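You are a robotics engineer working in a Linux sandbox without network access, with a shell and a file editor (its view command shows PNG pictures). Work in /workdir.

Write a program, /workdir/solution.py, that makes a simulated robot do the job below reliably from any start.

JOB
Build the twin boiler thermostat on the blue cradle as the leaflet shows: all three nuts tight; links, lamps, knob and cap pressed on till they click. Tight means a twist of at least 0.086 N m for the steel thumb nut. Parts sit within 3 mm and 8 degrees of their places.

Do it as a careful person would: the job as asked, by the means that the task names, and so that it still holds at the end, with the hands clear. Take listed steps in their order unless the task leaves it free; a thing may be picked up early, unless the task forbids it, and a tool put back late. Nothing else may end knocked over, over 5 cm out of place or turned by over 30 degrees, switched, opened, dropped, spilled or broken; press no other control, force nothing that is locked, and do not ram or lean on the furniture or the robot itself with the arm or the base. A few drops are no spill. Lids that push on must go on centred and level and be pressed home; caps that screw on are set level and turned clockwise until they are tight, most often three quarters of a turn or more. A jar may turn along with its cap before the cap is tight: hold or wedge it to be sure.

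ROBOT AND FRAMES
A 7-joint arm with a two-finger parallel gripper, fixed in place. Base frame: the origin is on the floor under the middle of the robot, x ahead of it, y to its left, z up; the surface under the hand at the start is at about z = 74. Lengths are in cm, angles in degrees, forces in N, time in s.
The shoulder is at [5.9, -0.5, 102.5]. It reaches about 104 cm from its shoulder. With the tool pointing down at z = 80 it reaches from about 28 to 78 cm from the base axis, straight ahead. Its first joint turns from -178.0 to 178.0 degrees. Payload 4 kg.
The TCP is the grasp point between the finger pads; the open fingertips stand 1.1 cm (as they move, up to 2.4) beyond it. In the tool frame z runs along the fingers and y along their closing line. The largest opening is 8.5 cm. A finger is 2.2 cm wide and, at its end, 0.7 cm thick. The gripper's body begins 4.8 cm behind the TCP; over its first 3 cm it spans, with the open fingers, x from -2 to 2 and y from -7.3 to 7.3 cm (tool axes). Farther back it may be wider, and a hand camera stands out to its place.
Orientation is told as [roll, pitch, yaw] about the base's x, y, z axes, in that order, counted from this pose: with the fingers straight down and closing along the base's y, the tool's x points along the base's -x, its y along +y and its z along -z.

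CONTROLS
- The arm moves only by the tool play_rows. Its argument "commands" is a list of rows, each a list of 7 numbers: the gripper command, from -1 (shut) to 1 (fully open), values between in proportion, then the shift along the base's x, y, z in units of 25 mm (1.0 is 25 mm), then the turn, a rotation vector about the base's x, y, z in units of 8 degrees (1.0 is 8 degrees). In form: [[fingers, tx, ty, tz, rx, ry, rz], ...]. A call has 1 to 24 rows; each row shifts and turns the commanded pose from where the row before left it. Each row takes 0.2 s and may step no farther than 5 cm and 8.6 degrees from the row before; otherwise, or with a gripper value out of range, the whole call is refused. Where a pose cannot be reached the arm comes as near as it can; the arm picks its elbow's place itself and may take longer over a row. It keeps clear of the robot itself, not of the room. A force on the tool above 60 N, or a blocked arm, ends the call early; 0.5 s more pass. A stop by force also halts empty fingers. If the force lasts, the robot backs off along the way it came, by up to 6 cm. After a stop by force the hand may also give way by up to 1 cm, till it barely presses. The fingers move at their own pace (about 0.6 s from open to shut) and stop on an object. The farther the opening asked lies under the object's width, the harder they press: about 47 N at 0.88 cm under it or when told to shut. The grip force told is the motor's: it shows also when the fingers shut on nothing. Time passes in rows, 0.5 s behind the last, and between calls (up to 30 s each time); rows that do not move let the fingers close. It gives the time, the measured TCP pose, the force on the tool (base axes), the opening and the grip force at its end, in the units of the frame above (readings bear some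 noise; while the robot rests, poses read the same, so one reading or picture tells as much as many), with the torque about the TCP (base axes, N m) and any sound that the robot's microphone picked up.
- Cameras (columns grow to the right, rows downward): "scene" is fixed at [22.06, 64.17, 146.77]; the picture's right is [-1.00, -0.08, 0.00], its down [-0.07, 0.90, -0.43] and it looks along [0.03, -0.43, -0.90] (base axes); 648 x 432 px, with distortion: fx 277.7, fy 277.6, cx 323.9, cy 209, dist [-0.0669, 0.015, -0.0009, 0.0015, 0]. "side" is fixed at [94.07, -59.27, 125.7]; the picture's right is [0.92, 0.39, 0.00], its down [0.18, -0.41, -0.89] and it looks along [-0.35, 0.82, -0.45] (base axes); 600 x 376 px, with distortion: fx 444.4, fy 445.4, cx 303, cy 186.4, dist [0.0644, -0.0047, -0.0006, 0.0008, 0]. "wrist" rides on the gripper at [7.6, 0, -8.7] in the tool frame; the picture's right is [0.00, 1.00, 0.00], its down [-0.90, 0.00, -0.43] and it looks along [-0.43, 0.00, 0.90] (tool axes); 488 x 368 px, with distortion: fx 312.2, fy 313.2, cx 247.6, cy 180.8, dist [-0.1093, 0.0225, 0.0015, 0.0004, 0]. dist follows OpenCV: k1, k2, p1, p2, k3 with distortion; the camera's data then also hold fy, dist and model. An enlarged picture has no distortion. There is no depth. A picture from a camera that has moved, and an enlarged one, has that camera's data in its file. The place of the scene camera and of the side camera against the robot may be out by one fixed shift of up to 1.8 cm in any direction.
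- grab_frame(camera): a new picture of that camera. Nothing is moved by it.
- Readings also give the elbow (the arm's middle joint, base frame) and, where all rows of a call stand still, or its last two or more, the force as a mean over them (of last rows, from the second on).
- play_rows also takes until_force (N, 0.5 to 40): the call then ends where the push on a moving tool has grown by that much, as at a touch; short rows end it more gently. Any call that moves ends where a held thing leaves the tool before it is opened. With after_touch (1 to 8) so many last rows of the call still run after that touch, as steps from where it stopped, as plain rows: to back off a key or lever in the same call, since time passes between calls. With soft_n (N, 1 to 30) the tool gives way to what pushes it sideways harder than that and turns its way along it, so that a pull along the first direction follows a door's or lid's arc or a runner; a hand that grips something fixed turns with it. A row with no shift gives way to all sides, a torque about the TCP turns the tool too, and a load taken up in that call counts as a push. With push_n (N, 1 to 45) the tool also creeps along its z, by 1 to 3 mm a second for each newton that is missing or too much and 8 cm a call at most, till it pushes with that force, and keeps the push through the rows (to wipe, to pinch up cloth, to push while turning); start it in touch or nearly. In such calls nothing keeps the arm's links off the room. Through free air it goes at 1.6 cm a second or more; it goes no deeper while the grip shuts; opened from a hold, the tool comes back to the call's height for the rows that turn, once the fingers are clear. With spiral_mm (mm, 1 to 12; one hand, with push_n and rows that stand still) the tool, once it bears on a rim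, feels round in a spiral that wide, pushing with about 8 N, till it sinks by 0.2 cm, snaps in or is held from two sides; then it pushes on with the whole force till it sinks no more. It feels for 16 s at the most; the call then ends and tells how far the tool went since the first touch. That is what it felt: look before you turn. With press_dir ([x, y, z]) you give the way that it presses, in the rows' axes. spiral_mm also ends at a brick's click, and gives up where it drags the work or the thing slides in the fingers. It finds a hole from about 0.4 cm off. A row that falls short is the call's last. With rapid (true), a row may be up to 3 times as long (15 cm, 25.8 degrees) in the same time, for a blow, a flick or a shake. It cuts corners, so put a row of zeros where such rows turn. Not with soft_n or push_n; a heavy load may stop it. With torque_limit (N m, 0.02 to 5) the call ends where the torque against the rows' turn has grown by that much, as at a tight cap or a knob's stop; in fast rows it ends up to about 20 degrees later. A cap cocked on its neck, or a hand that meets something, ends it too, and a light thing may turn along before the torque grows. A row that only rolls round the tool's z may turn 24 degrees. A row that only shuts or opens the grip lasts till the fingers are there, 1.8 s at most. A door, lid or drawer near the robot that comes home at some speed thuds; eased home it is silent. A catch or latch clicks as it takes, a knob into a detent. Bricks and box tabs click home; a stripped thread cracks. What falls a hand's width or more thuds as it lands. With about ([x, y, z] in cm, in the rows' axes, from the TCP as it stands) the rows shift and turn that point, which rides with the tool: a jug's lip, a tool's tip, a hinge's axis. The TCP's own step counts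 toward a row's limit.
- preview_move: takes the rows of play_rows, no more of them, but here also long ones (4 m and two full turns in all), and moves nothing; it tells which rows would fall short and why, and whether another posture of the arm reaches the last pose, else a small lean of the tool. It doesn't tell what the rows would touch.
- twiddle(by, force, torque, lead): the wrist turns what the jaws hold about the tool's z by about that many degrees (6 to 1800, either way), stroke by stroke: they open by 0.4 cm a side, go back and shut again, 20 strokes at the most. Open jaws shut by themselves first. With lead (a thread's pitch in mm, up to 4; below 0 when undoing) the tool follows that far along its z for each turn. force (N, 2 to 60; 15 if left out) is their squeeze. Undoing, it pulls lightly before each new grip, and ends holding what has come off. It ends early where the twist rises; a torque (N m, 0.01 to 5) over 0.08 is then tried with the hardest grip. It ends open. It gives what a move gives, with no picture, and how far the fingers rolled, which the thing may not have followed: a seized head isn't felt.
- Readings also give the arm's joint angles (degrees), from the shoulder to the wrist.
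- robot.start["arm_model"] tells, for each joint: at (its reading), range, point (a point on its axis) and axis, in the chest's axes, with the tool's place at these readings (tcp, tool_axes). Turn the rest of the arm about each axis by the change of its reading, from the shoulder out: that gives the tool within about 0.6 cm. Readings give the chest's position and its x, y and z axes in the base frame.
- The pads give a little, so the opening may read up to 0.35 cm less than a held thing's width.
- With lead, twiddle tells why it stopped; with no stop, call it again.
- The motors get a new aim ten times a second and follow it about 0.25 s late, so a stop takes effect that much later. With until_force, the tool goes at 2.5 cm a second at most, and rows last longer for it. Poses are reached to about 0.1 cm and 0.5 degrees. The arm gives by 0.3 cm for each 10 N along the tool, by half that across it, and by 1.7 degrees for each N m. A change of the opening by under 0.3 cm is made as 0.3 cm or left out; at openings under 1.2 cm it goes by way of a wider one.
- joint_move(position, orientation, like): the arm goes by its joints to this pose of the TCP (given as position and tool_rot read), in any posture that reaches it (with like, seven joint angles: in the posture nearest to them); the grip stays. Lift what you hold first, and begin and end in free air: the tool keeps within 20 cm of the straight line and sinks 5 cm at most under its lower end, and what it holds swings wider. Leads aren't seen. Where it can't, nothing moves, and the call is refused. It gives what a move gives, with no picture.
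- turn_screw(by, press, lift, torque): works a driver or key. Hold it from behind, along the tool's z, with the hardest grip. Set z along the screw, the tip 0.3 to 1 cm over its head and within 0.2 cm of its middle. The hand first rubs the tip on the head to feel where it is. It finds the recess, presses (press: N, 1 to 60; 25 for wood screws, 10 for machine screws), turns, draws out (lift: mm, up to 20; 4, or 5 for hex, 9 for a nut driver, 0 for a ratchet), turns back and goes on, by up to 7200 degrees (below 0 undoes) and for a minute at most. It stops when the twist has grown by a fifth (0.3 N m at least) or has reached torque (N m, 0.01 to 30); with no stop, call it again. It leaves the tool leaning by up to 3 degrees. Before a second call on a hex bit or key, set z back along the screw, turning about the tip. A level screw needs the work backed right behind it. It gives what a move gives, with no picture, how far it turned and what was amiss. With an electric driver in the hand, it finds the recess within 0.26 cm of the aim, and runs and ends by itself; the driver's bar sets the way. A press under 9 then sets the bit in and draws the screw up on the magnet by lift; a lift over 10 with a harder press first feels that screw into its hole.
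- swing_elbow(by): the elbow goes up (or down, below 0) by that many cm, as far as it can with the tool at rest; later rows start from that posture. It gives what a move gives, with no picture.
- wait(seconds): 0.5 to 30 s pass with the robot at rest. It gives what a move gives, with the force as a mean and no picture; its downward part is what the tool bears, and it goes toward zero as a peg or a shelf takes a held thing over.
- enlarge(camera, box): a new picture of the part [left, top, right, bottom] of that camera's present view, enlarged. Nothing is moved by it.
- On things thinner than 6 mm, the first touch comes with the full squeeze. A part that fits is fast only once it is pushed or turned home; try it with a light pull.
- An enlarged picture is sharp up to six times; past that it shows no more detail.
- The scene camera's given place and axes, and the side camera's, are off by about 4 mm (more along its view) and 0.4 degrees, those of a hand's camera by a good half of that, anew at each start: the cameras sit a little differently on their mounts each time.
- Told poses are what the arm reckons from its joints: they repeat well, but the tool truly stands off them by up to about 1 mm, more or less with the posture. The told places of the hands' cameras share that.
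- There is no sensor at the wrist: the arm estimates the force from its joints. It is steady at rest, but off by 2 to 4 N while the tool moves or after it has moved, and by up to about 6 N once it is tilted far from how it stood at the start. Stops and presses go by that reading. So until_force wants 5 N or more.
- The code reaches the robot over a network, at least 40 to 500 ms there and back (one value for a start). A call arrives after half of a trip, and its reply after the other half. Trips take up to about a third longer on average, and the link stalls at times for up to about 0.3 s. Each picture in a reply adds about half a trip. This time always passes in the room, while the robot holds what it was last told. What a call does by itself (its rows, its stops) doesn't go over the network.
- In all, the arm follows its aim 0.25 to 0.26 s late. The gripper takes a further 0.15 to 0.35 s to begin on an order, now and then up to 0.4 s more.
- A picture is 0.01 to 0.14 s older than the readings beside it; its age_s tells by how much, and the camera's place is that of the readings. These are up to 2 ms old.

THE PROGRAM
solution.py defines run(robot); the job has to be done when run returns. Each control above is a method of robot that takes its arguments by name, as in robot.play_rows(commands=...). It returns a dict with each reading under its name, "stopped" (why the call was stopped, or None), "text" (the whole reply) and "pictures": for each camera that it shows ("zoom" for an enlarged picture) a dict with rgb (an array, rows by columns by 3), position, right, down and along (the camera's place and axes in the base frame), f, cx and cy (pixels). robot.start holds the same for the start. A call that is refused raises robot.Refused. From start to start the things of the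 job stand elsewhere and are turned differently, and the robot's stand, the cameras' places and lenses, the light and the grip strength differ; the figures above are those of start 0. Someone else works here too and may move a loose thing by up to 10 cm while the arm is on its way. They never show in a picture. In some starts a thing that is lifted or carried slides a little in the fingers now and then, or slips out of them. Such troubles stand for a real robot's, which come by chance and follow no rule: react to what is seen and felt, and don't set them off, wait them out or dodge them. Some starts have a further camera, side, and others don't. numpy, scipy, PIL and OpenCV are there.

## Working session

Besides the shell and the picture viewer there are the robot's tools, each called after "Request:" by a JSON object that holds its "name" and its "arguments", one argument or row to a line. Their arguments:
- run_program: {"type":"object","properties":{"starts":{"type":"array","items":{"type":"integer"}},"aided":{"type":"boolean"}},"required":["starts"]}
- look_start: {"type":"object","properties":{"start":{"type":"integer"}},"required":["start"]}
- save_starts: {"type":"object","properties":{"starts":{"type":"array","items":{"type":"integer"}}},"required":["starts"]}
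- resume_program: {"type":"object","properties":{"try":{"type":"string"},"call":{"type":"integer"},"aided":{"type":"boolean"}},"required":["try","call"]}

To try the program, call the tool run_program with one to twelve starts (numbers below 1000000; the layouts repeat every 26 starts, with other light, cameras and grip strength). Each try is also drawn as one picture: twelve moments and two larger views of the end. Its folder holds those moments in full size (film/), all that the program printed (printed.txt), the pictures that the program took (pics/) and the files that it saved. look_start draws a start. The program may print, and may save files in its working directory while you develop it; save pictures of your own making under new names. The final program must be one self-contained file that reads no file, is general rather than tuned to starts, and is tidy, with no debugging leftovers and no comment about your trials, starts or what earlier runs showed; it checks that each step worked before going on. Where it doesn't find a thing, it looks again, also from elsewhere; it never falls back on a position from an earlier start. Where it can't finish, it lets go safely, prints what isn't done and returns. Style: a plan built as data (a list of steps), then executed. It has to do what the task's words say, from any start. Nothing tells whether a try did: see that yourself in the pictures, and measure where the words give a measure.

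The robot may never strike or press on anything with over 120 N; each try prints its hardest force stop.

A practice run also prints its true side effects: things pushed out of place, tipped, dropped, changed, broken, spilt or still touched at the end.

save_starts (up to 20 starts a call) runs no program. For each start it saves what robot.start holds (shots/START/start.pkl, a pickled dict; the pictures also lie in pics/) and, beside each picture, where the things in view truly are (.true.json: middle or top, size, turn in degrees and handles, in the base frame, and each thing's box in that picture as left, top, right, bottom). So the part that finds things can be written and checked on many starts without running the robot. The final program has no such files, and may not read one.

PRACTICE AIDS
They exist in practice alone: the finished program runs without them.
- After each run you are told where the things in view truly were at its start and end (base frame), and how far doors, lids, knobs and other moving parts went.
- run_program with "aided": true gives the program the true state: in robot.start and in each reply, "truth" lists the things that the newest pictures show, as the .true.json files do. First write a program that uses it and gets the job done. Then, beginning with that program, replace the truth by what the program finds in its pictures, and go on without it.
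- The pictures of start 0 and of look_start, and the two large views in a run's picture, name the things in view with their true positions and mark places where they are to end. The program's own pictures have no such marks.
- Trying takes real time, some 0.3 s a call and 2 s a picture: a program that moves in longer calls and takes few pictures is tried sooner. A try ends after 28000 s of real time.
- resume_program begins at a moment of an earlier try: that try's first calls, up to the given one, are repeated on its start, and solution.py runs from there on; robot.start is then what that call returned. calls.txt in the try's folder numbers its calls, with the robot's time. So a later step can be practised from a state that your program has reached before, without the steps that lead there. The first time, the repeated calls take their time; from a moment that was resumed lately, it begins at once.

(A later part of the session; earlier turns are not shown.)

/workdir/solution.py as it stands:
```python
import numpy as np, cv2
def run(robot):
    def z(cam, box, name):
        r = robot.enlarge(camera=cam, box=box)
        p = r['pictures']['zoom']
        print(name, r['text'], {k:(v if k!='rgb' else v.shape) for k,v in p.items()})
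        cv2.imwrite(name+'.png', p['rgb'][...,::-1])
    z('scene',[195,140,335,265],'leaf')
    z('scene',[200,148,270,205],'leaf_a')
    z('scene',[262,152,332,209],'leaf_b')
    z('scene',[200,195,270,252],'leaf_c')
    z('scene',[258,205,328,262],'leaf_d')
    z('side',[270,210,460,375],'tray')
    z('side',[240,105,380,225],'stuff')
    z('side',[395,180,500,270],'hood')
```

Request:
{"name": "run_program", "arguments": {
  "starts": [1],
  "aided": true
}}

```text
start 1: the program ran to its end; ended at 2 s after 8 calls; force stops 0; side effects: none; picture: runs/004_start1/film.png
truly, at the start (base frame, cm): back plate middle [40.5, 29.9, 77.7], turned 116.0 degrees; brass immersion sleeve middle [35.2, 61.2, 77.0], turned -157.0 degrees; brass immersion sleeve middle [28.7, 65.9, 77.0], turned -48.0 degrees; control thermostat middle [37.8, 43.8, 75.7], turned 122.0 degrees; safety limiter middle [41.2, 17.9, 76.1], turned 39.0 degrees; clamp bar middle [29.0, 54.8, 74.4], turned 139.0 degrees; terminal block middle [67.7, 8.6, 75.7], turned -42.0 degrees; cable gland middle [75.7, 1.4, 75.4], turned -42.0 degrees; terminal block middle [71.4, 5.2, 75.7], turned -42.0 degrees; cable gland middle [79.7, -2.3, 75.4], turned -42.0 degrees; housing hood middle [85.4, 20.3, 76.8], turned 57.0 degrees; link plug middle [63.4, 3.7, 75.1], turned -42.0 degrees; link plug middle [67.1, 0.4, 75.1], turned -42.0 degrees; steel thumb nut middle [61.3, -0.8, 74.9], turned -42.0 degrees; steel thumb nut middle [65.4, -4.4, 74.9], turned -42.0 degrees; steel thumb nut middle [69.5, -8.1, 74.9], turned -42.0 degrees
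truly, at the end (base frame, cm): back plate middle [40.5, 29.9, 77.7], turned 116.0 degrees; brass immersion sleeve middle [35.2, 61.2, 77.0], turned -157.0 degrees; brass immersion sleeve middle [28.7, 65.9, 77.0], turned -48.0 degrees; control thermostat middle [37.8, 43.8, 75.7], turned 122.0 degrees; safety limiter middle [41.2, 17.9, 76.1], turned 39.0 degrees; clamp bar middle [29.0, 54.8, 74.4], turned 139.0 degrees; terminal block middle [67.7, 8.6, 75.7], turned -42.0 degrees; cable gland middle [75.7, 1.4, 75.4], turned -42.0 degrees; terminal block middle [71.4, 5.2, 75.7], turned -42.0 degrees; cable gland middle [79.7, -2.3, 75.4], turned -42.0 degrees; housing hood middle [85.4, 20.3, 76.8], turned 57.0 degrees; link plug middle [63.4, 3.7, 75.1], turned -42.0 degrees; link plug middle [67.1, 0.4, 75.1], turned -42.0 degrees; steel thumb nut middle [61.3, -0.8, 74.9], turned -42.0 degrees; steel thumb nut middle [65.4, -4.4, 74.9], turned -42.0 degrees; steel thumb nut middle [69.5, -8.1, 74.9], turned -42.0 degrees
leaf 3.45 times; it has an f, cx and cy of its own {'position': array([ 40.79, -48.58, 147.49]), 'right': array([ 0.8725, -0.4886,  0.    ]), 'down': array([-0.2591, -0.4627, -0.8478]), 'along': array([ 0.4143,  0.7397, -0.5303]), 'f': 1207.1, 'cx': 529.8, 'cy': 240.5, 'age_s': 0.118, 'rgb': (436, 648, 3)}
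leaf_a 7.56 times; it has an f, cx and cy of its own {'position': array([ 40.79, -48.58, 147.49]), 'right': array([ 0.8725, -0.4886,  0.    ]), 'down': array([-0.2591, -0.4627, -0.8478]), 'along': array([ 0.4143,  0.7397, -0.5303]), 'f': 2650.0, 'cx': 1002.5, 'cy': 466.4, 'age_s': 0.062, 'rgb': (436, 648, 3)}
leaf_b 7.62 times; it has an f, cx and cy of its own {'position': array([ 40.79, -48.58, 147.49]), 'right': array([ 0.8725, -0.4886,  0.    ]), 'down': array([-0.2591, -0.4627, -0.8478]), 'along': array([ 0.4143,  0.7397, -0.5303]), 'f': 2670.5, 'cx': 530.2, 'cy': 436.2, 'age_s': 0.072, 'rgb': (436, 648, 3)}
leaf_c 7.56 times; it has an f, cx and cy of its own {'position': array([ 40.79, -48.58, 147.49]), 'right': array([ 0.8725, -0.4886,  0.    ]), 'down': array([-0.2591, -0.4627, -0.8478]), 'along': array([ 0.4143,  0.7397, -0.5303]), 'f': 2650.0, 'cx': 1002.1, 'cy': 106.6, 'age_s': 0.073, 'rgb': (436, 648, 3)}
leaf_d 7.61 times; it has an f, cx and cy of its own {'position': array([ 40.79, -48.58, 147.49]), 'right': array([ 0.8725, -0.4886,  0.    ]), 'down': array([-0.2591, -0.4627, -0.8478]), 'along': array([ 0.4143,  0.7397, -0.5303]), 'f': 2666.4, 'cx': 560.6, 'cy': 30.3, 'age_s': 0.083, 'rgb': (436, 648, 3)}
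tray 2.32 times; it has an f, cx and cy of its own {'position': array([ 82.72, -53.78, 127.35]), 'right': array([0.9307, 0.3659, 0.    ]), 'down': array([ 0.1826, -0.4644, -0.8666]), 'along': array([-0.3171,  0.8065, -0.499 ]), 'f': 906.8, 'cx': 158.0, 'cy': -54.3, 'age_s': 0.078, 'rgb': (377, 600, 3)}
stuff 3.15 times; it has an f, cx and cy of its own {'position': array([ 82.72, -53.78, 127.35]), 'right': array([0.9307, 0.3659, 0.    ]), 'down': array([ 0.1826, -0.4644, -0.8666]), 'along': array([-0.3171,  0.8065, -0.499 ]), 'f': 1231.9, 'cx': 278.0, 'cy': 255.1, 'age_s': 0.088, 'rgb': (377, 600, 3)}
hood 4.22 times; it has an f, cx and cy of its own {'position': array([ 82.72, -53.78, 127.35]), 'right': array([0.9307, 0.3659, 0.    ]), 'down': array([ 0.1826, -0.4644, -0.8666]), 'along': array([-0.3171,  0.8065, -0.499 ]), 'f': 1650.3, 'cx': -302.3, 'cy': 26.5, 'age_s': 0.099, 'rgb': (377, 600, 3)}
```

```bash
cd /workdir; ls -R runs/004_start1; cat runs/004_start1/calls.txt; cd runs/004_start1; python3 -c "
import cv2,numpy as np
a=[cv2.imread(f'leaf_{k}.png') for k in 'abcd']
cv2.imwrite('/workdir/v.png',np.vstack([np.hstack(a[:2]),np.hstack(a[2:])]))
a=[cv2.imread(f'{k}.png') for k in ['tray','stuff','hood','hood']]
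cv2.imwrite('/workdir/v2.png',np.vstack([np.hstack(a[:2]),np.hstack(a[2:])]))
"
```

```text
runs/004_start1:
calls.txt
film
film.png
hood.png
leaf.png
leaf_a.png
leaf_b.png
leaf_c.png
leaf_d.png
pics
printed.txt
solution.py
stuff.png
tray.png

runs/004_start1/film:
00_0s.png
01_0s.png
02_0s.png
03_0s.png
04_0s.png
05_0s.png
06_2s.png
07_2s.png
08_2s.png
09_2s.png
10_2s.png
11_2s.png

runs/004_start1/pics:
000_scene.json
000_scene.png
000_side.json
000_side.png
000_wrist.json
000_wrist.png
001_zoom.json
001_zoom.png
002_zoom.json
002_zoom.png
003_zoom.json
003_zoom.png
004_zoom.json
004_zoom.png
005_zoom.json
005_zoom.png
006_zoom.json
006_zoom.png
007_zoom.json
007_zoom.png
008_zoom.json
008_zoom.png
1 0.1 s enlarge
2 0.3 s enlarge
3 0.5 s enlarge
4 0.7 s enlarge
5 0.9 s enlarge
6 1.1 s enlarge
7 1.3 s enlarge
8 1.5 s enlarge
```

View /workdir/v.png

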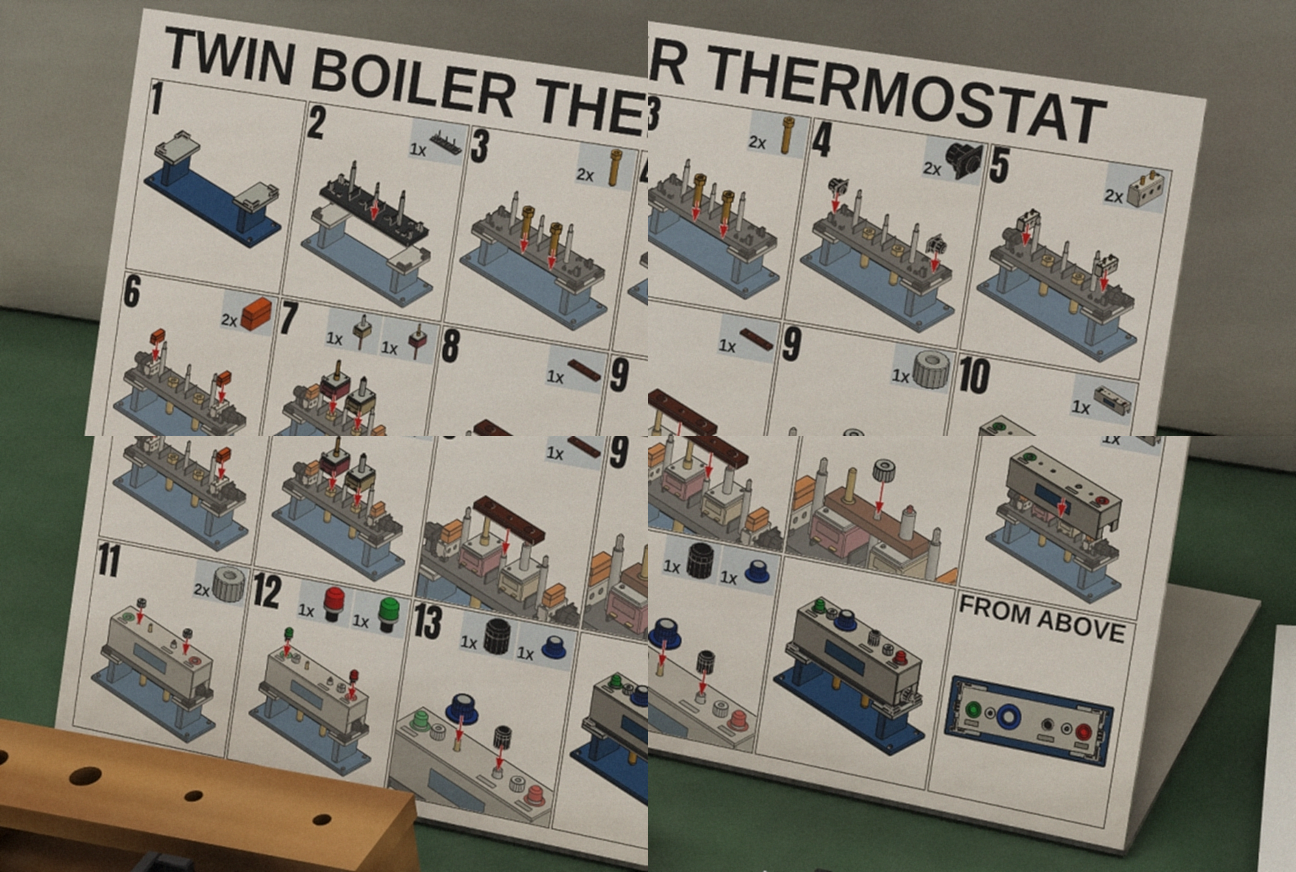

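View /workdir/v2.png

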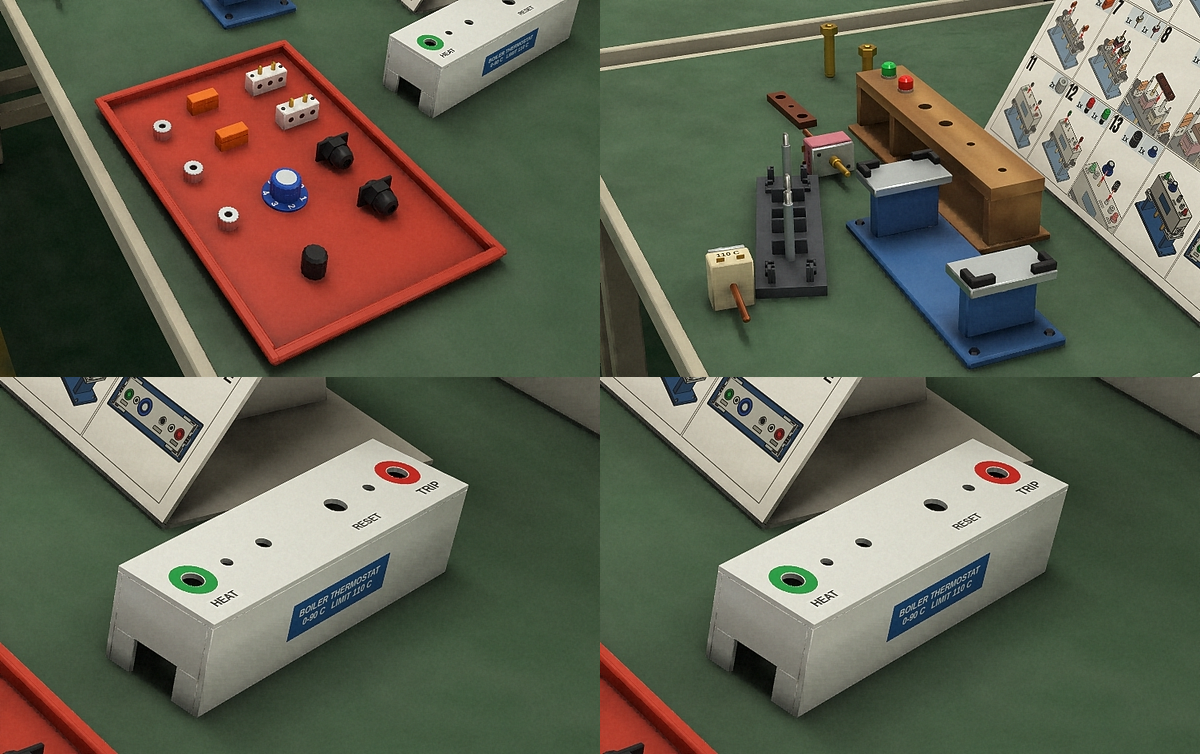

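```bash
cd /workdir; python3 -c "
import pickle, cv2, numpy as np, json
names={}
for s in range(26):
    d=pickle.load(open(f'shots/{s}/start.pkl','rb'))
    T={}
    for c in d['pictures']:
        for t in json.load(open(f'shots/{s}/pics/000_{c}.true.json'))['things']:
            T[(t['name'],tuple(t['centre']))]=t
            names[t['name']]=t['size']
    out=[]
    for (n,c),t in T.items():
        if n.split()[0] in('terminal','cable','link','steel','setting') and t['tilt']==0 and abs(t['foot_top_z'][0]-74.4)<.05: continue
        out.append('%s(%.0f,%.0f r%.0f z%.1f t%d)'%(n.split()[-1][:5],c[0],c[1],np.hypot(c[0]-6,c[1]),t['foot_top_z'][0],t['tilt']))
    g=[np.hypot(c[0]-6,c[1]) for (n,c) in T if n=='cable gland']
    print(s,len(d['pictures']),'gl%.0f'%max(g+[0]),' '.join(out))
print(names)
"
```

```text
0 3 gl77 plate(29,37 r43 z74.0 t0) sleev(59,25 r59 z74.8 t0) sleev(34,44 r52 z74.0 t0) therm(47,21 r46 z74.0 t90) limit(68,5 r62 z74.4 t90) bar(49,62 r76 z74.0 t0) hood(96,17 r92 z74.0 t0)
1 3 gl74 plate(40,30 r46 z74.0 t0) sleev(35,61 r68 z74.0 t0) sleev(29,66 r70 z74.0 t0) therm(38,44 r54 z74.0 t90) limit(41,18 r39 z73.8 t89) bar(29,55 r59 z74.0 t0) hood(85,20 r82 z74.0 t0)
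2 3 gl58 plate(18,43 r44 z74.0 t0) sleev(7,72 r72 z74.0 t0) sleev(34,21 r34 z74.0 t0) therm(46,40 r57 z74.0 t90) limit(44,48 r62 z73.8 t89) bar(4,54 r54 z74.0 t0) hood(66,21 r63 z74.0 t0)
3 3 gl60 plate(12,56 r56 z74.0 t0) sleev(45,37 r54 z74.8 t0) sleev(34,37 r46 z74.0 t0) therm(57,47 r70 z73.8 t89) limit(53,48 r67 z74.0 t90) bar(46,52 r66 z74.0 t0) hood(82,27 r80 z74.0 t0)
4 3 gl73 plate(24,54 r57 z74.0 t0) sleev(64,51 r78 z74.0 t0) sleev(50,48 r65 z74.8 t0) therm(18,72 r73 z74.0 t90) limit(42,43 r57 z73.8 t89) bar(26,66 r69 z74.0 t0) hood(74,37 r78 z74.0 t0)
5 3 gl71 plate(17,59 r60 z74.0 t0) sleev(24,63 r66 z74.0 t0) therm(37,43 r53 z73.8 t89) limit(49,79 r90 z74.0 t90) bar(33,82 r86 z74.0 t0) hood(56,49 r70 z74.0 t0)
6 3 gl70 plate(24,38 r42 z74.0 t0) sleev(38,23 r39 z74.0 t0) sleev(17,54 r55 z74.0 t0) therm(60,33 r63 z74.0 t90) limit(28,22 r31 z73.8 t89) bar(37,64 r71 z74.0 t0) hood(86,10 r80 z74.0 t0)
7 3 gl68 plate(20,57 r58 z74.0 t0) sleev(52,58 r74 z74.0 t0) sleev(39,37 r50 z74.0 t0) therm(22,51 r54 z73.8 t89) limit(56,37 r62 z74.8 t90) bar(58,52 r74 z74.0 t0) hood(75,32 r76 z74.0 t0)
8 3 gl74 plate(30,49 r55 z74.0 t0) sleev(56,55 r74 z74.0 t0) sleev(49,73 r84 z74.0 t0) therm(43,55 r66 z75.0 t4) limit(53,33 r57 z73.8 t89) bar(19,64 r65 z74.0 t0) hood(76,39 r80 z74.0 t0)
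9 3 gl74 plate(29,40 r46 z74.0 t0) sleev(42,41 r54 z74.0 t0) sleev(69,39 r74 z73.3 t87) therm(62,31 r64 z74.6 t89) limit(21,70 r72 z74.0 t90) bar(31,52 r58 z74.0 t0) hood(89,18 r84 z74.0 t0)
10 3 gl67 plate(30,31 r39 z74.0 t0) sleev(38,19 r38 z74.0 t0) sleev(50,24 r50 z74.8 t0) therm(56,54 r74 z74.0 t90) limit(24,64 r66 z73.8 t89) bar(57,33 r61 z74.0 t0) hood(85,5 r79 z74.0 t0)
11 3 gl71 plate(29,31 r39 z74.0 t0) sleev(40,22 r41 z74.0 t0) sleev(57,24 r56 z74.8 t0) therm(38,74 r80 z74.0 t90) limit(55,40 r64 z73.8 t89) bar(47,24 r47 z74.0 t0) hood(69,27 r69 z74.0 t0)
12 3 gl75 plate(20,57 r58 z74.0 t0) sleev(59,51 r73 z74.0 t0) sleev(49,45 r62 z74.0 t0) therm(38,30 r44 z74.0 t90) limit(64,40 r71 z73.8 t89) bar(37,44 r54 z74.0 t0) hood(97,27 r95 z74.0 t0)
13 3 gl73 plate(14,47 r48 z74.0 t0) sleev(56,34 r60 z74.0 t0) sleev(30,45 r51 z74.0 t0) therm(35,30 r42 z74.0 t90) limit(46,52 r65 z73.8 t89) bar(49,60 r74 z74.0 t0) hood(65,25 r64 z74.0 t0)
14 3 gl70 plate(38,35 r47 z74.0 t0) sleev(38,52 r61 z73.7 t87) sleev(41,71 r79 z74.0 t0) therm(55,33 r59 z74.8 t90) limit(27,46 r51 z74.0 t90) bar(49,24 r49 z74.0 t0) hood(79,25 r77 z74.0 t0)
15 3 gl65 plate(14,50 r50 z74.0 t0) sleev(46,51 r64 z74.0 t0) sleev(29,77 r80 z73.6 t95) therm(26,48 r52 z73.8 t89) limit(27,64 r67 z74.0 t90) bar(28,53 r57 z74.0 t0) hood(61,35 r65 z74.0 t0)
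16 3 gl75 plate(37,34 r46 z74.0 t0) sleev(45,51 r65 z74.0 t0) sleev(51,27 r52 z74.0 t0) therm(31,74 r78 z74.0 t90) limit(27,49 r53 z73.8 t89) bar(27,65 r68 z74.0 t0) hood(92,22 r89 z74.0 t0)
17 3 gl63 plate(35,36 r46 z74.0 t0) sleev(19,39 r41 z74.0 t0) sleev(7,63 r63 z74.0 t0) therm(45,36 r53 z74.6 t89) limit(34,51 r58 z74.0 t90) bar(36,71 r77 z74.0 t0) hood(81,28 r80 z74.0 t0)
18 3 gl70 plate(19,33 r36 z74.0 t0) sleev(27,61 r64 z74.0 t0) sleev(34,38 r47 z74.0 t0) therm(18,55 r56 z74.0 t90) limit(46,17 r43 z73.8 t89) bar(20,62 r63 z74.0 t0) hood(65,27 r65 z74.0 t0)
19 3 gl65 plate(7,66 r66 z74.0 t0) sleev(19,44 r46 z74.0 t0) sleev(23,76 r78 z74.0 t0) therm(37,24 r39 z74.0 t90) limit(37,35 r47 z74.0 t90) bar(28,36 r42 z74.0 t0) hood(83,37 r86 z74.0 t0)
20 3 gl68 plate(28,52 r57 z74.0 t0) sleev(38,39 r51 z74.0 t0) sleev(40,45 r56 z74.0 t0) therm(51,42 r62 z74.8 t90) limit(37,29 r42 z73.8 t89) bar(41,33 r48 z74.0 t0) hood(86,25 r84 z74.0 t0)
21 3 gl75 plate(35,35 r45 z74.0 t0) sleev(70,31 r71 z74.0 t0) sleev(18,64 r65 z74.0 t0) therm(46,30 r50 z74.0 t90) limit(52,76 r89 z74.0 t90) bar(33,54 r60 z74.0 t0) hood(96,17 r92 z74.0 t0)
22 3 gl66 plate(39,13 r36 z74.0 t0) sleev(31,38 r45 z74.0 t0) sleev(43,62 r72 z74.0 t0) therm(37,25 r40 z73.4 t98) limit(63,38 r69 z74.0 t90) bar(40,52 r62 z74.0 t0) hood(85,19 r81 z74.0 t0)
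23 3 gl71 plate(24,56 r59 z74.0 t0) sleev(52,42 r63 z74.0 t0) sleev(50,54 r70 z74.0 t0) therm(47,23 r47 z74.0 t90) limit(43,38 r53 z73.8 t89) bar(49,19 r47 z74.0 t0) hood(84,23 r82 z74.0 t0)
24 3 gl68 plate(30,51 r57 z74.0 t0) sleev(15,70 r71 z74.0 t0) sleev(17,54 r55 z74.0 t0) therm(49,49 r65 z74.8 t90) limit(56,54 r73 z74.0 t90) bar(39,38 r51 z74.0 t0) hood(72,45 r80 z74.0 t0)
25 3 gl78 plate(29,47 r52 z74.0 t0) sleev(46,48 r62 z74.0 t0) sleev(41,49 r60 z74.0 t0) therm(55,35 r60 z74.0 t90) limit(47,36 r55 z73.8 t89) bar(41,29 r46 z74.0 t0) hood(94,30 r93 z74.0 t0)
{'back plate': [20.4, 5.8, 7.4], 'brass immersion sleeve': [2.0, 1.7, 6.1], 'control thermostat': [3.4, 4.3, 11.0], 'safety limiter': [3.4, 4.3, 10.9], 'clamp bar': [8.8, 2.0, 0.8], 'terminal block': [1.4, 3.6, 2.6], 'cable gland': [2.7, 3.0, 2.0], 'housing hood': [20.4, 5.8, 5.6], 'link plug': [1.1, 2.6, 1.5], 'steel thumb nut': [1.6, 1.6, 1.0], 'setting knob': [3.6, 3.6, 1.9]}
```

```bash
cd /workdir; cat > dev_common.py <<'EOF'
import numpy as np, cv2
def proj(p, X):
    X=np.asarray(X,float)-np.array(p['position'])
    R=np.array([p['right'],p['down'],p['along']])
    c=X@R.T
    x=c[...,0]/c[...,2]; y=c[...,1]/c[...,2]
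    if 'dist' in p:
        k1,k2,p1,p2,k3=p['dist']; r2=x*x+y*y; s=1+k1*r2+k2*r2*r2
        x,y=x*s+2*p1*x*y+p2*(r2+2*x*x), y*s+p1*(r2+2*y*y)+2*p2*x*y
    return np.stack([p['f']*x+p['cx'],p.get('fy',p['f'])*y+p['cy']],-1)
def montage(ims,cols,path='/workdir/v.png',scale=1):
    h=max(i.shape[0] for i in ims); w=max(i.shape[1] for i in ims)
    rows=(len(ims)+cols-1)//cols
    M=np.zeros((rows*h,cols*w,3),np.uint8)
    for k,i in enumerate(ims):
        M[k//cols*h:k//cols*h+i.shape[0],k%cols*w:k%cols*w+i.shape[1]]=i
    if scale!=1: M=cv2.resize(M,None,fx=scale,fy=scale,interpolation=cv2.INTER_AREA if scale<1 else cv2.INTER_CUBIC)
    cv2.imwrite(path,M)
EOF
python3 -c "
import pickle
from dev_common import *
ims=[]
for s in range(26):
    d=pickle.load(open(f'shots/{s}/start.pkl','rb'))
    p=d['pictures']['scene']
    xs,ys=np.meshgrid(np.arange(-5,115,.35),np.arange(95,-25,-.35))
    uv=proj(p,np.stack([xs,ys,0*xs+75],-1)).astype(np.float32)
    im=cv2.remap(p['rgb'][...,::-1].copy(),uv[...,0],uv[...,1],cv2.INTER_CUBIC)
    cv2.putText(im,str(s),(5,20),0,.7,(0,255,255),2)
    ims.append(im)
montage(ims[:13],5); montage(ims[13:],5,'v2.png')
"
```

```text
(no output)
```

View /workdir/v.png

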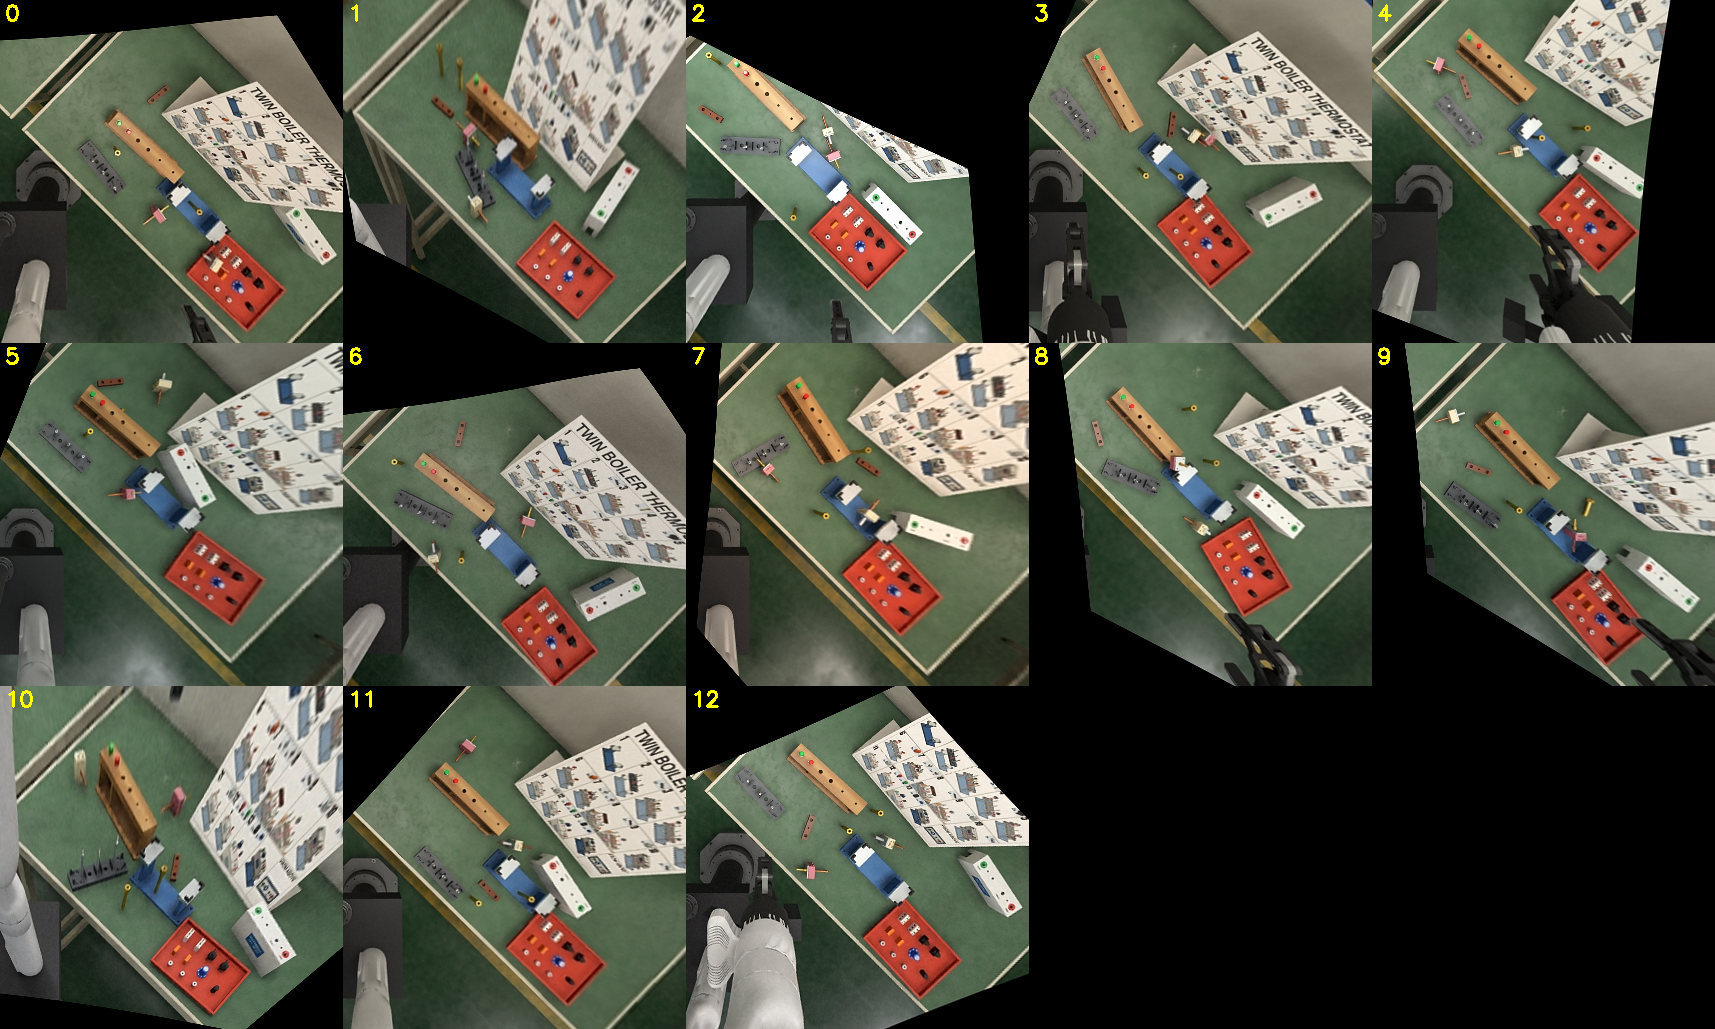

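View /workdir/v2.png

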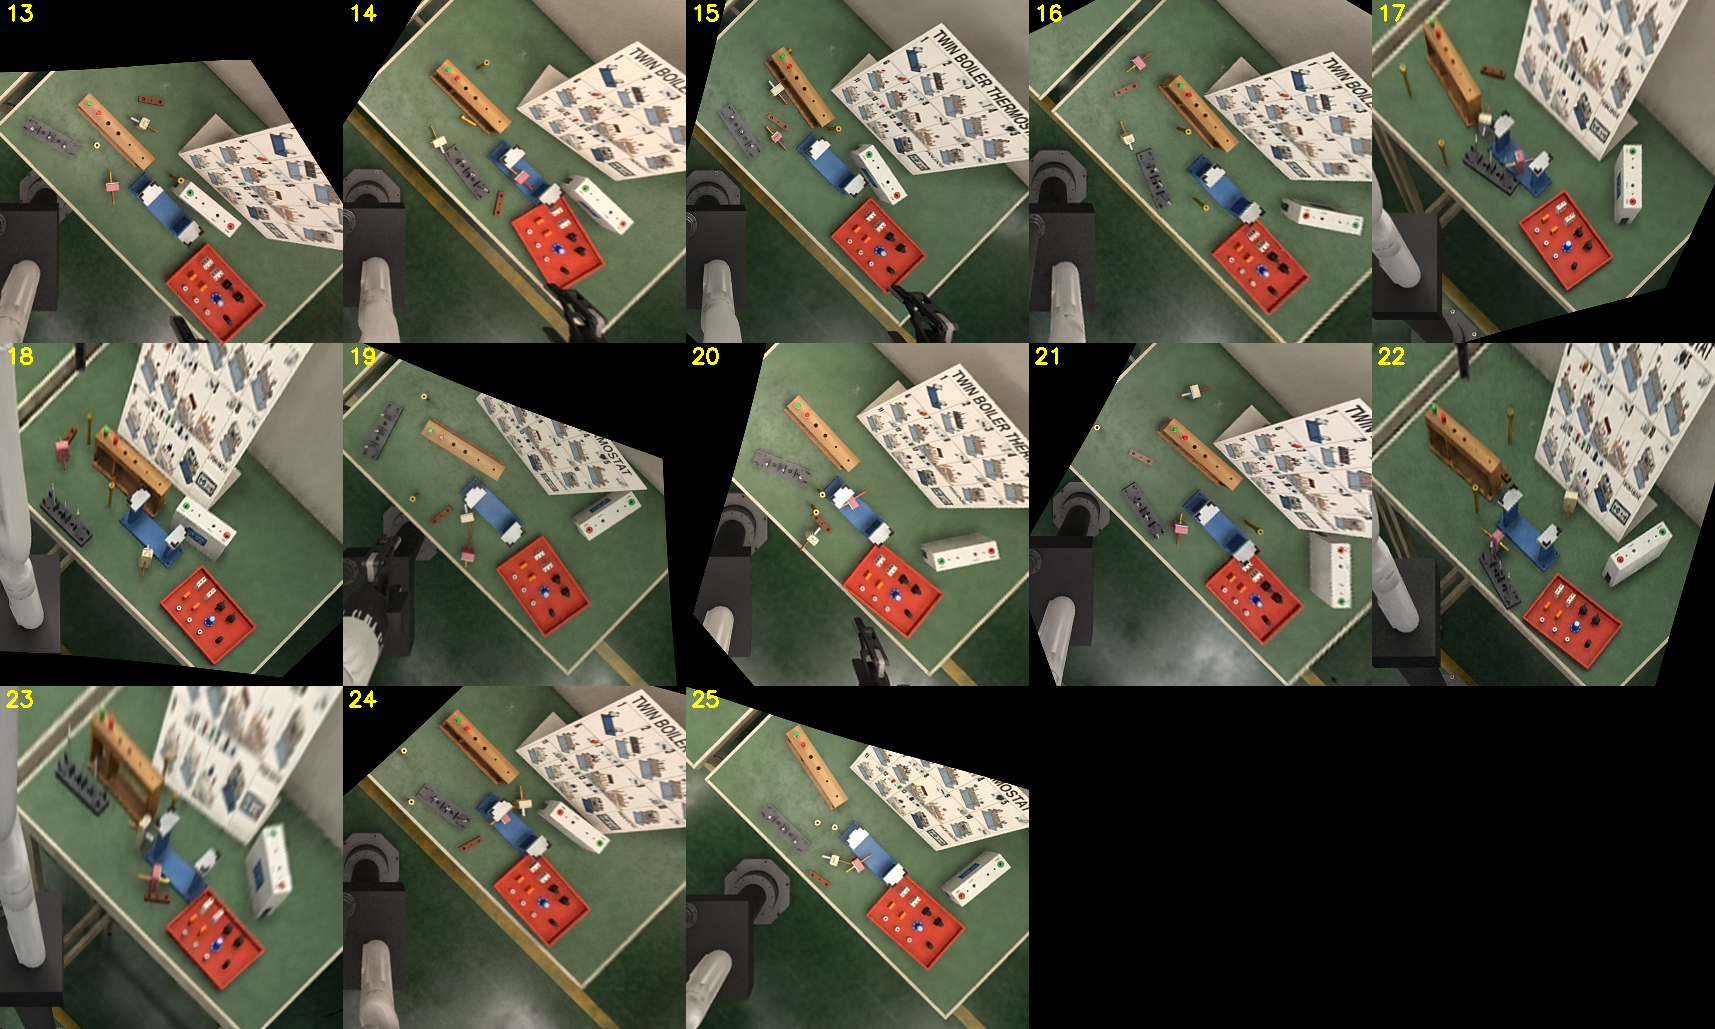

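```bash
cd /workdir; mkdir -p dev; cat > dev/xlib.py <<'EOF'
import numpy as np, cv2, pickle, time
from scipy.spatial.transform import Rotation as Rot
R0=np.diag([-1.,1,-1])
def rpy2R(r): return Rot.from_euler('xyz',r,degrees=True).as_matrix()@R0
def R2rpy(R): return Rot.from_matrix(R@R0).as_euler('xyz',degrees=True)
def rv(v): return Rot.from_rotvec(v).as_matrix()
def logR(R): return Rot.from_matrix(R).as_rotvec()
def Rz(d): return rv([0,0,np.radians(d)])
CAMP=np.array([7.6,0,-8.7]); a_=np.radians(25.45)
CAMR=np.array([[0,1,0],[-np.cos(a_),0,-np.sin(a_)],[-np.sin(a_),0,np.cos(a_)]])
class Kin:
    def __init__(s,start):
        m=start['arm_model']; C=np.array(start['chest axes']).T; c=np.array(start['chest position'])
        s.q0=np.array(m['at']); s.rng=np.array(m['range'])
        s.pt=np.array(m['point'])@C.T+c; s.ax=np.array(m['axis'])@C.T; s.ax/=np.linalg.norm(s.ax,axis=1)[:,None]
        s.p=np.array(start['position']); s.R=rpy2R(start['tool_rot'])
    def fk(s,q):
        R=np.eye(3); t=np.zeros(3); P=[];A=[]
        for i in range(7):
            P.append(R@s.pt[i]+t); A.append(R@s.ax[i])
            r=rv(s.ax[i]*np.radians(q[i]-s.q0[i])); t=t+R@(s.pt[i]-r@s.pt[i]); R=R@r
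        return R@s.p+t,R@s.R,np.array(P),np.array(A)
    def ik(s,p,R):
        az=np.degrees(np.arctan2(p[1],p[0]-6)); best=None
        for j7 in(-120,0,120):
          for j3 in (0,):
            q=np.array([az,35,j3,70,0,75,j7],float)
            for it in range(80):
                pp,RR,P,A=s.fk(q); e=np.r_[p-pp,20*logR(R@RR.T)]
                J=np.vstack([np.cross(A,pp-P).T,20*A.T])
                Ji=J.T@np.linalg.inv(J@J.T+1*np.eye(6)); g=np.zeros(7); g[2]=-q[2]*.2; g[6]=-np.sign(q[6])*max(0,abs(q[6])-150)*.5
                dq=np.degrees(Ji@e)+(g-Ji@J@g)*(it<60); dq*=min(1,20/(np.abs(dq).max()+1e-9))
                q=np.clip(q+dq,s.rng[:,0]+3,s.rng[:,1]-3)
            c=np.linalg.norm(e)*100+abs(q[2])*.1
            if best is None or c<best[0]: best=(c,q,np.linalg.norm(e))
        return best[1],best[2]
class X:
    def __init__(s,robot):
        s.r=robot; s.last=robot.start; s.k=Kin(robot.start) if 'arm_model' in robot.start else None; s.g=1.; s.log=[]
    def pose(s): return np.array(s.last['position']),rpy2R(s.last['tool_rot'])
    def rep(s,r,tag=''):
        s.last=r; print(tag,'t',r['t'],r['position'],r['tool_rot'],'F',r['wrist_force'],'w',r['width'],r['grip_force'],'q',r['joint angles'],r['stopped'],r.get('sound',''))
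    def line(s,p,R=None,step=3.,ang=7.,**kw):
        p0,Ra=s.pose(); R=Ra if R is None else R
        d=np.array(p)-p0; w=np.degrees(logR(R@Ra.T)); n=int(max(1,np.ceil(np.linalg.norm(d)/step),np.ceil(np.linalg.norm(w)/ang)))
        rows=[[s.g,*(d/n/2.5),*(w/n/8)]]*n
        for i in range(0,n,24):
            s.rep(s.r.play_rows(commands=[[float(v) for v in r] for r in rows[i:i+24]],**kw),'line')
            if s.last['stopped']: break
        return s.last
    def grip(s,w):
        s.g=float(np.clip(w/8.5*2-1,-1,1)); s.rep(s.r.play_rows(commands=[[s.g,0,0,0,0,0,0]]),'grip'); return s.last
    def jm(s,p,R):
        q,e=s.k.ik(np.array(p),R)
        if e>.3: print('unreach',p,e); return False
        try: s.rep(s.r.joint_move(position=[float(v) for v in p],orientation=[float(v) for v in R2rpy(R)],like=[float(v) for v in q]),'jm %s'%np.round(q))
        except s.r.Refused as ex: print('refused',ex); return False
        return True
    def view(s,P,az,off,d,high=100):
        # camera looks towards azimuth az, off degrees from straight down
        R=Rz(az)@rv([0,-np.radians(off-25.45),0])@R0
        p=np.array(P)-d*(R@CAMR[2])-R@CAMP
        if s.k.ik(p,R)[1]>.3: print('unreach',P,az,off); return False
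        p0,Ra=s.pose()
        if np.linalg.norm(p-p0)>.5 or np.linalg.norm(logR(R@Ra.T))>.05:
            if p0[2]<high-1: s.line([p0[0],p0[1],high])
            hp=np.array([p[0],p[1],max(high,p[2])])
            if not s.jm(hp,R): return False
            s.line(p,R)
        return True
    def shot(s,name,cam='wrist',P=None,size=None,box=None):
        if P is None and box is None:
            r=s.r.grab_frame(camera=cam); pic=r['pictures'][cam]
        else:
            if box is None:
                if cam=='wrist':
                    p,R=s.pose(); c=CAMR@(R.T@(np.array(P)-p)-CAMP)
                else:
                    q=s.r.start['pictures'][cam]; c=np.array([q['right'],q['down'],q['along']])@(np.array(P)-q['position'])
                q=s.r.start['pictures'][cam]; H,W=q['rgb'].shape[:2]
                x=c[:2]/c[2]; r2=x@x; x=x*(1+q['dist'][0]*r2+q['dist'][1]*r2*r2)
                u,v=q['f']*x+[q['cx'],q['cy']]; hw=max(W/12,size/2*q['f']/c[2]); hw=min(hw,W/2-1); hh=hw*H/W
                u=np.clip(u,hw,W-hw); v=np.clip(v,hh,H-hh)
                box=[float(u-hw),float(v-hh),float(u+hw),float(v+hh)]
            r=s.r.enlarge(camera=cam,box=box); pic=r['pictures']['zoom']
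        pic=dict(pic); pic['tcp']=s.last['position']; pic['rot']=s.last['tool_rot']; pic['width']=s.last['width']; pic['truth']=r.get('truth'); pic['cam']=cam; pic['q']=s.last['joint angles']
        pickle.dump(pic,open(name+'.pkl','wb')); cv2.imwrite(name+'.png',pic['rgb'][...,::-1])
        return pic
EOF
cat > dev/x1.py <<'EOF'
def run(robot):
    x=X(robot); t0=time.time()
    print(robot.start.keys())
    T={}
    for t in robot.start['truth']: T.setdefault(t['name'],[]).append(np.array(t['centre']))
    print(T)
    x.shot('top0')
    cr=np.array([42.,36,78]); rack=np.array([24.,62,80])
    items=[('plate',np.array([18.1,42.8,75.5]),24,28),('cradle',cr,26,30),('rack',rack,34,36),('hood',np.array([65.5,21,78]),24,28)]
    for name,P,size,d in items:
        for az,off in((-135,0),(-45,35),(135,35),(25,45)):
            if x.view(P,az,off,d):
                x.shot(f'{name}_{az}_{off}',P=P,size=size)
        print('real',time.time()-t0)
    print(x.last['text'])
EOF
cat dev/xlib.py dev/x1.py > solution.py
```

```text
(no output)
```

Request:
{"name": "run_program", "arguments": {
  "starts": [2],
  "aided": true
}}

```text
start 2: the program ran to its end; ended at 139 s after 50 calls; force stops 0; side effects: none; picture: runs/005_start2/film.png
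truly, at the start (base frame, cm): back plate middle [18.1, 42.8, 77.7], turned -3.0 degrees; brass immersion sleeve middle [7.2, 71.6, 77.0], turned 71.0 degrees; brass immersion sleeve middle [33.6, 20.7, 77.0], turned -66.0 degrees; control thermostat middle [46.4, 40.2, 75.7], turned 80.0 degrees; safety limiter middle [44.5, 48.3, 76.1], turned -164.0 degrees; clamp bar middle [4.2, 53.8, 74.4], turned 149.0 degrees; terminal block middle [51.7, 20.4, 75.7], turned -45.0 degrees; cable gland middle [59.2, 12.9, 75.4], turned -45.0 degrees; terminal block middle [55.2, 16.9, 75.7], turned -45.0 degrees; cable gland middle [63.1, 9.0, 75.4], turned -45.0 degrees; housing hood middle [65.5, 21.0, 76.8], turned -45.0 degrees; link plug middle [47.1, 15.8, 75.1], turned -45.0 degrees; link plug middle [50.6, 12.3, 75.1], turned -45.0 degrees; steel thumb nut middle [44.8, 11.4, 74.9], turned -45.0 degrees; steel thumb nut middle [48.7, 7.6, 74.9], turned -45.0 degrees; steel thumb nut middle [52.6, 3.7, 74.9], turned -45.0 degrees
truly, at the end (base frame, cm): back plate middle [18.1, 42.8, 77.7], turned -3.0 degrees; brass immersion sleeve middle [7.2, 71.6, 77.0], turned 71.0 degrees; brass immersion sleeve middle [33.6, 20.7, 77.0], turned -66.0 degrees; control thermostat middle [46.4, 40.2, 75.7], turned 80.0 degrees; safety limiter middle [44.5, 48.3, 76.1], turned -164.0 degrees; clamp bar middle [4.2, 53.8, 74.4], turned 149.0 degrees; terminal block middle [51.7, 20.4, 75.7], turned -45.0 degrees; cable gland middle [59.2, 12.9, 75.4], turned -45.0 degrees; terminal block middle [55.2, 16.9, 75.7], turned -45.0 degrees; cable gland middle [63.1, 9.0, 75.4], turned -45.0 degrees; housing hood middle [65.5, 21.0, 76.8], turned -45.0 degrees; link plug middle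 [47.1, 15.8, 75.1], turned -45.0 degrees; link plug middle [50.6, 12.3, 75.1], turned -45.0 degrees; steel thumb nut middle [44.8, 11.4, 74.9], turned -45.0 degrees; steel thumb nut middle [48.7, 7.6, 74.9], turned -45.0 degrees; steel thumb nut middle [52.6, 3.7, 74.9], turned -45.0 degrees
[21.81, 59.82, 104.93] [0.1, 25.6, -134.8] F [0.2, 1.1, -0.9] w 8.53 0.0 q [82.9, 28.4, 0.4, 73.8, 17.8, 58.3, -44.2] None 
unreach [24. 62. 80.] -45 35
jm [  59.   40.   -0.   54.   -9.   84. -103.] t 94.0 [32.29, 53.72, 102.22] [0.1, -9.7, 134.9] F [-2.1, -0.2, -1.3] w 8.53 0.0 q [59.6, 39.9, 1.5, 53.9, -10.5, 84.2, -102.6] None 
line t 95.0 [32.29, 53.73, 102.07] [-0.1, -9.2, 135.0] F [-0.8, -1.1, -1.4] w 8.53 0.0 q [59.9, 39.8, 1.7, 54.0, -10.0, 83.9, -102.8] None 
jm [ 96.  31.   0.  77.  20.  67. 102.] t 106.8 [10.05, 55.44, 100.05] [0.1, -19.6, 24.9] F [0.6, 0.6, -1.9] w 8.53 0.1 q [95.8, 30.5, 0.0, 77.1, 20.0, 67.0, 102.1] None 
line t 107.7 [10.11, 55.58, 99.78] [0.1, -19.6, 24.9] F [2.0, 0.6, -1.0] w 8.53 0.0 q [95.7, 30.8, 0.0, 77.1, 20.1, 66.7, 102.0] None 
real 58.30820345878601
jm [ 11.  28.  -0.  84. -19.  48.  44.] t 113.0 [63.36, 18.77, 100.02] [0.0, 25.6, -135.1] F [1.7, 2.2, -1.8] w 8.53 0.0 q [11.6, 27.7, 1.2, 84.3, -19.9, 48.0, 45.0] None 
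line t 114.2 [63.21, 18.81, 94.88] [-0.1, 25.4, -135.0] F [1.0, 1.4, -1.7] w 8.53 0.0 q [10.5, 30.9, -0.6, 89.2, -21.4, 40.5, 48.0] None 
line t 115.8 [63.25, 18.86, 99.97] [-0.1, 25.3, -135.0] F [0.3, 0.0, -2.4] w 8.53 0.1 q [11.5, 27.8, 0.7, 84.1, -19.2, 48.4, 44.4] None 
jm [ 30.  41.   0.  56.   9.  81. 104.] t 119.8 [60.48, 26.02, 100.0] [0.1, -9.5, -45.1] F [1.4, 1.2, -0.2] w 8.53 0.0 q [29.3, 41.0, -1.8, 55.7, 10.5, 80.9, 102.9] None 
line t 121.1 [60.4, 26.06, 93.57] [0.1, -9.5, -45.1] F [1.4, 0.3, -0.3] w 8.53 0.1 q [30.1, 43.0, -0.1, 63.9, 9.8, 70.8, 101.6] None 
line t 122.9 [60.43, 26.08, 99.97] [-0.1, -9.7, -45.0] F [1.4, 0.1, -0.9] w 8.53 0.2 q [30.0, 41.1, -0.6, 55.6, 9.9, 81.1, 103.1] None 
unreach [ 70.53606078  15.96393922 100.        ] 7.217585093590358
jm [  27.   20.   15.   94.  -12.   47. -163.] t 137.3 [56.71, 16.85, 100.01] [0.1, -19.4, 25.0] F [2.1, 2.5, -1.7] w 8.53 0.1 q [29.3, 20.4, 17.6, 94.3, -13.3, 47.9, -161.4] None 
line t 138.7 [56.6, 16.9, 92.14] [0.0, -19.9, 25.0] F [0.6, 0.1, -0.8] w 8.53 0.1 q [26.2, 25.5, 13.3, 102.7, -16.3, 33.8, -158.0] None 
real 75.55939412117004
t: 138.7
position: [56.6, 16.9, 92.14]
tool_rot: [0.0, -19.9, 25.0]
wrist_force: [0.6, 0.1, -0.8]
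moment: [-0.05, 0.1, 0.0]
width: 8.53
grip_force: 0.1
joint angles: [26.2, 25.5, 13.3, 102.7, -16.3, 33.8, -158.0]
elbow: [22.59, 7.59, 140.39]
joints allow a turn about the tool's z of: [60.0, -360.0]
chest position: [0.01, -0.0, 102.48]
chest axes: [[1.0, 0.0, 0.0], [0.0, 1.0, 0.0], [0.0, 0.0, 1.0]]
```

```bash
cd /workdir; head -c 1500 runs/005_start2/printed.txt; ls runs/005_start2/*.png; python3 -c "
from dev_common import *
import glob
fs=sorted(glob.glob('runs/005_start2/plate*.png'))+sorted(glob.glob('runs/005_start2/cradle*.png'))+sorted(glob.glob('runs/005_start2/rack*.png'))
print(fs)
montage([cv2.imread(f) for f in fs],3)
"
```

```text
dict_keys(['stopped', 'text', 't', 'position', 'tool_rot', 'wrist_force', 'moment', 'width', 'grip_force', 'joint angles', 'elbow', 'chest position', 'chest axes', 'truth', 'pictures', 'arm_model'])
{'back plate': [array([18.1, 42.8, 77.7])], 'brass immersion sleeve': [array([ 7.2, 71.6, 77. ]), array([33.6, 20.7, 77. ])], 'control thermostat': [array([46.4, 40.2, 75.7])], 'safety limiter': [array([44.5, 48.3, 76.1])], 'clamp bar': [array([ 4.2, 53.8, 74.4])], 'terminal block': [array([51.7, 20.4, 75.7]), array([55.2, 16.9, 75.7])], 'cable gland': [array([59.2, 12.9, 75.4]), array([63.1,  9. , 75.4])], 'housing hood': [array([65.5, 21. , 76.8])], 'link plug': [array([47.1, 15.8, 75.1]), array([50.6, 12.3, 75.1])], 'steel thumb nut': [array([44.8, 11.4, 74.9]), array([48.7,  7.6, 74.9]), array([52.6,  3.7, 74.9])]}
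jm [ 89.   6.   0. 115.  26.  43. -61.] t 11.5 [15.84, 40.59, 100.0] [0.2, 25.5, -134.7] F [1.5, 1.3, -1.9] w 8.53 0.1 q [84.5, 6.2, -5.0, 115.2, 27.0, 43.2, -61.6] None 
line t 12.9 [15.92, 40.56, 92.33] [-0.2, 25.2, -135.5] F [0.7, 1.7, -0.5] w 8.53 0.1 q [86.8, 13.7, -2.3, 123.4, 38.0, 29.7, -75.6] None 
line t 14.7 [15.96, 40.54, 100.11] [-0.3, 25.2, -135.5] F [0.4, 0.6, -3.6] w 8.53 0.0 q [82.7, 6.0, -6.4, 115.0, 26.6, 43.3, -61.5] None 
jm [86. 30. -0. 75.  7. 81. 47.] t 21.2 [13.07, 47.82, 99.97] [0.0, -9.8, -45.2] F [0.6, 1.6, 1.0] w 8.53 0.0 q [85.4, 30.5, -1.2, 74.8, 8.0, 81.3, 46.7] None 
line t 22.6 [13.06, 47.82, 91.12] [-0.1, -9.3, -44.7] F [0.7, 0.6, runs/005_start2/cradle_-135_0.png
runs/005_start2/cradle_-45_35.png
runs/005_start2/cradle_135_35.png
runs/005_start2/cradle_25_45.png
runs/005_start2/film.png
runs/005_start2/hood_-135_0.png
runs/005_start2/hood_-45_35.png
runs/005_start2/hood_25_45.png
runs/005_start2/plate_-135_0.png
runs/005_start2/plate_-45_35.png
runs/005_start2/plate_135_35.png
runs/005_start2/rack_-135_0.png
runs/005_start2/rack_135_35.png
runs/005_start2/rack_25_45.png
runs/005_start2/top0.png
['runs/005_start2/plate_-135_0.png', 'runs/005_start2/plate_-45_35.png', 'runs/005_start2/plate_135_35.png', 'runs/005_start2/cradle_-135_0.png', 'runs/005_start2/cradle_-45_35.png', 'runs/005_start2/cradle_135_35.png', 'runs/005_start2/cradle_25_45.png', 'runs/005_start2/rack_-135_0.png', 'runs/005_start2/rack_135_35.png', 'runs/005_start2/rack_25_45.png']
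```

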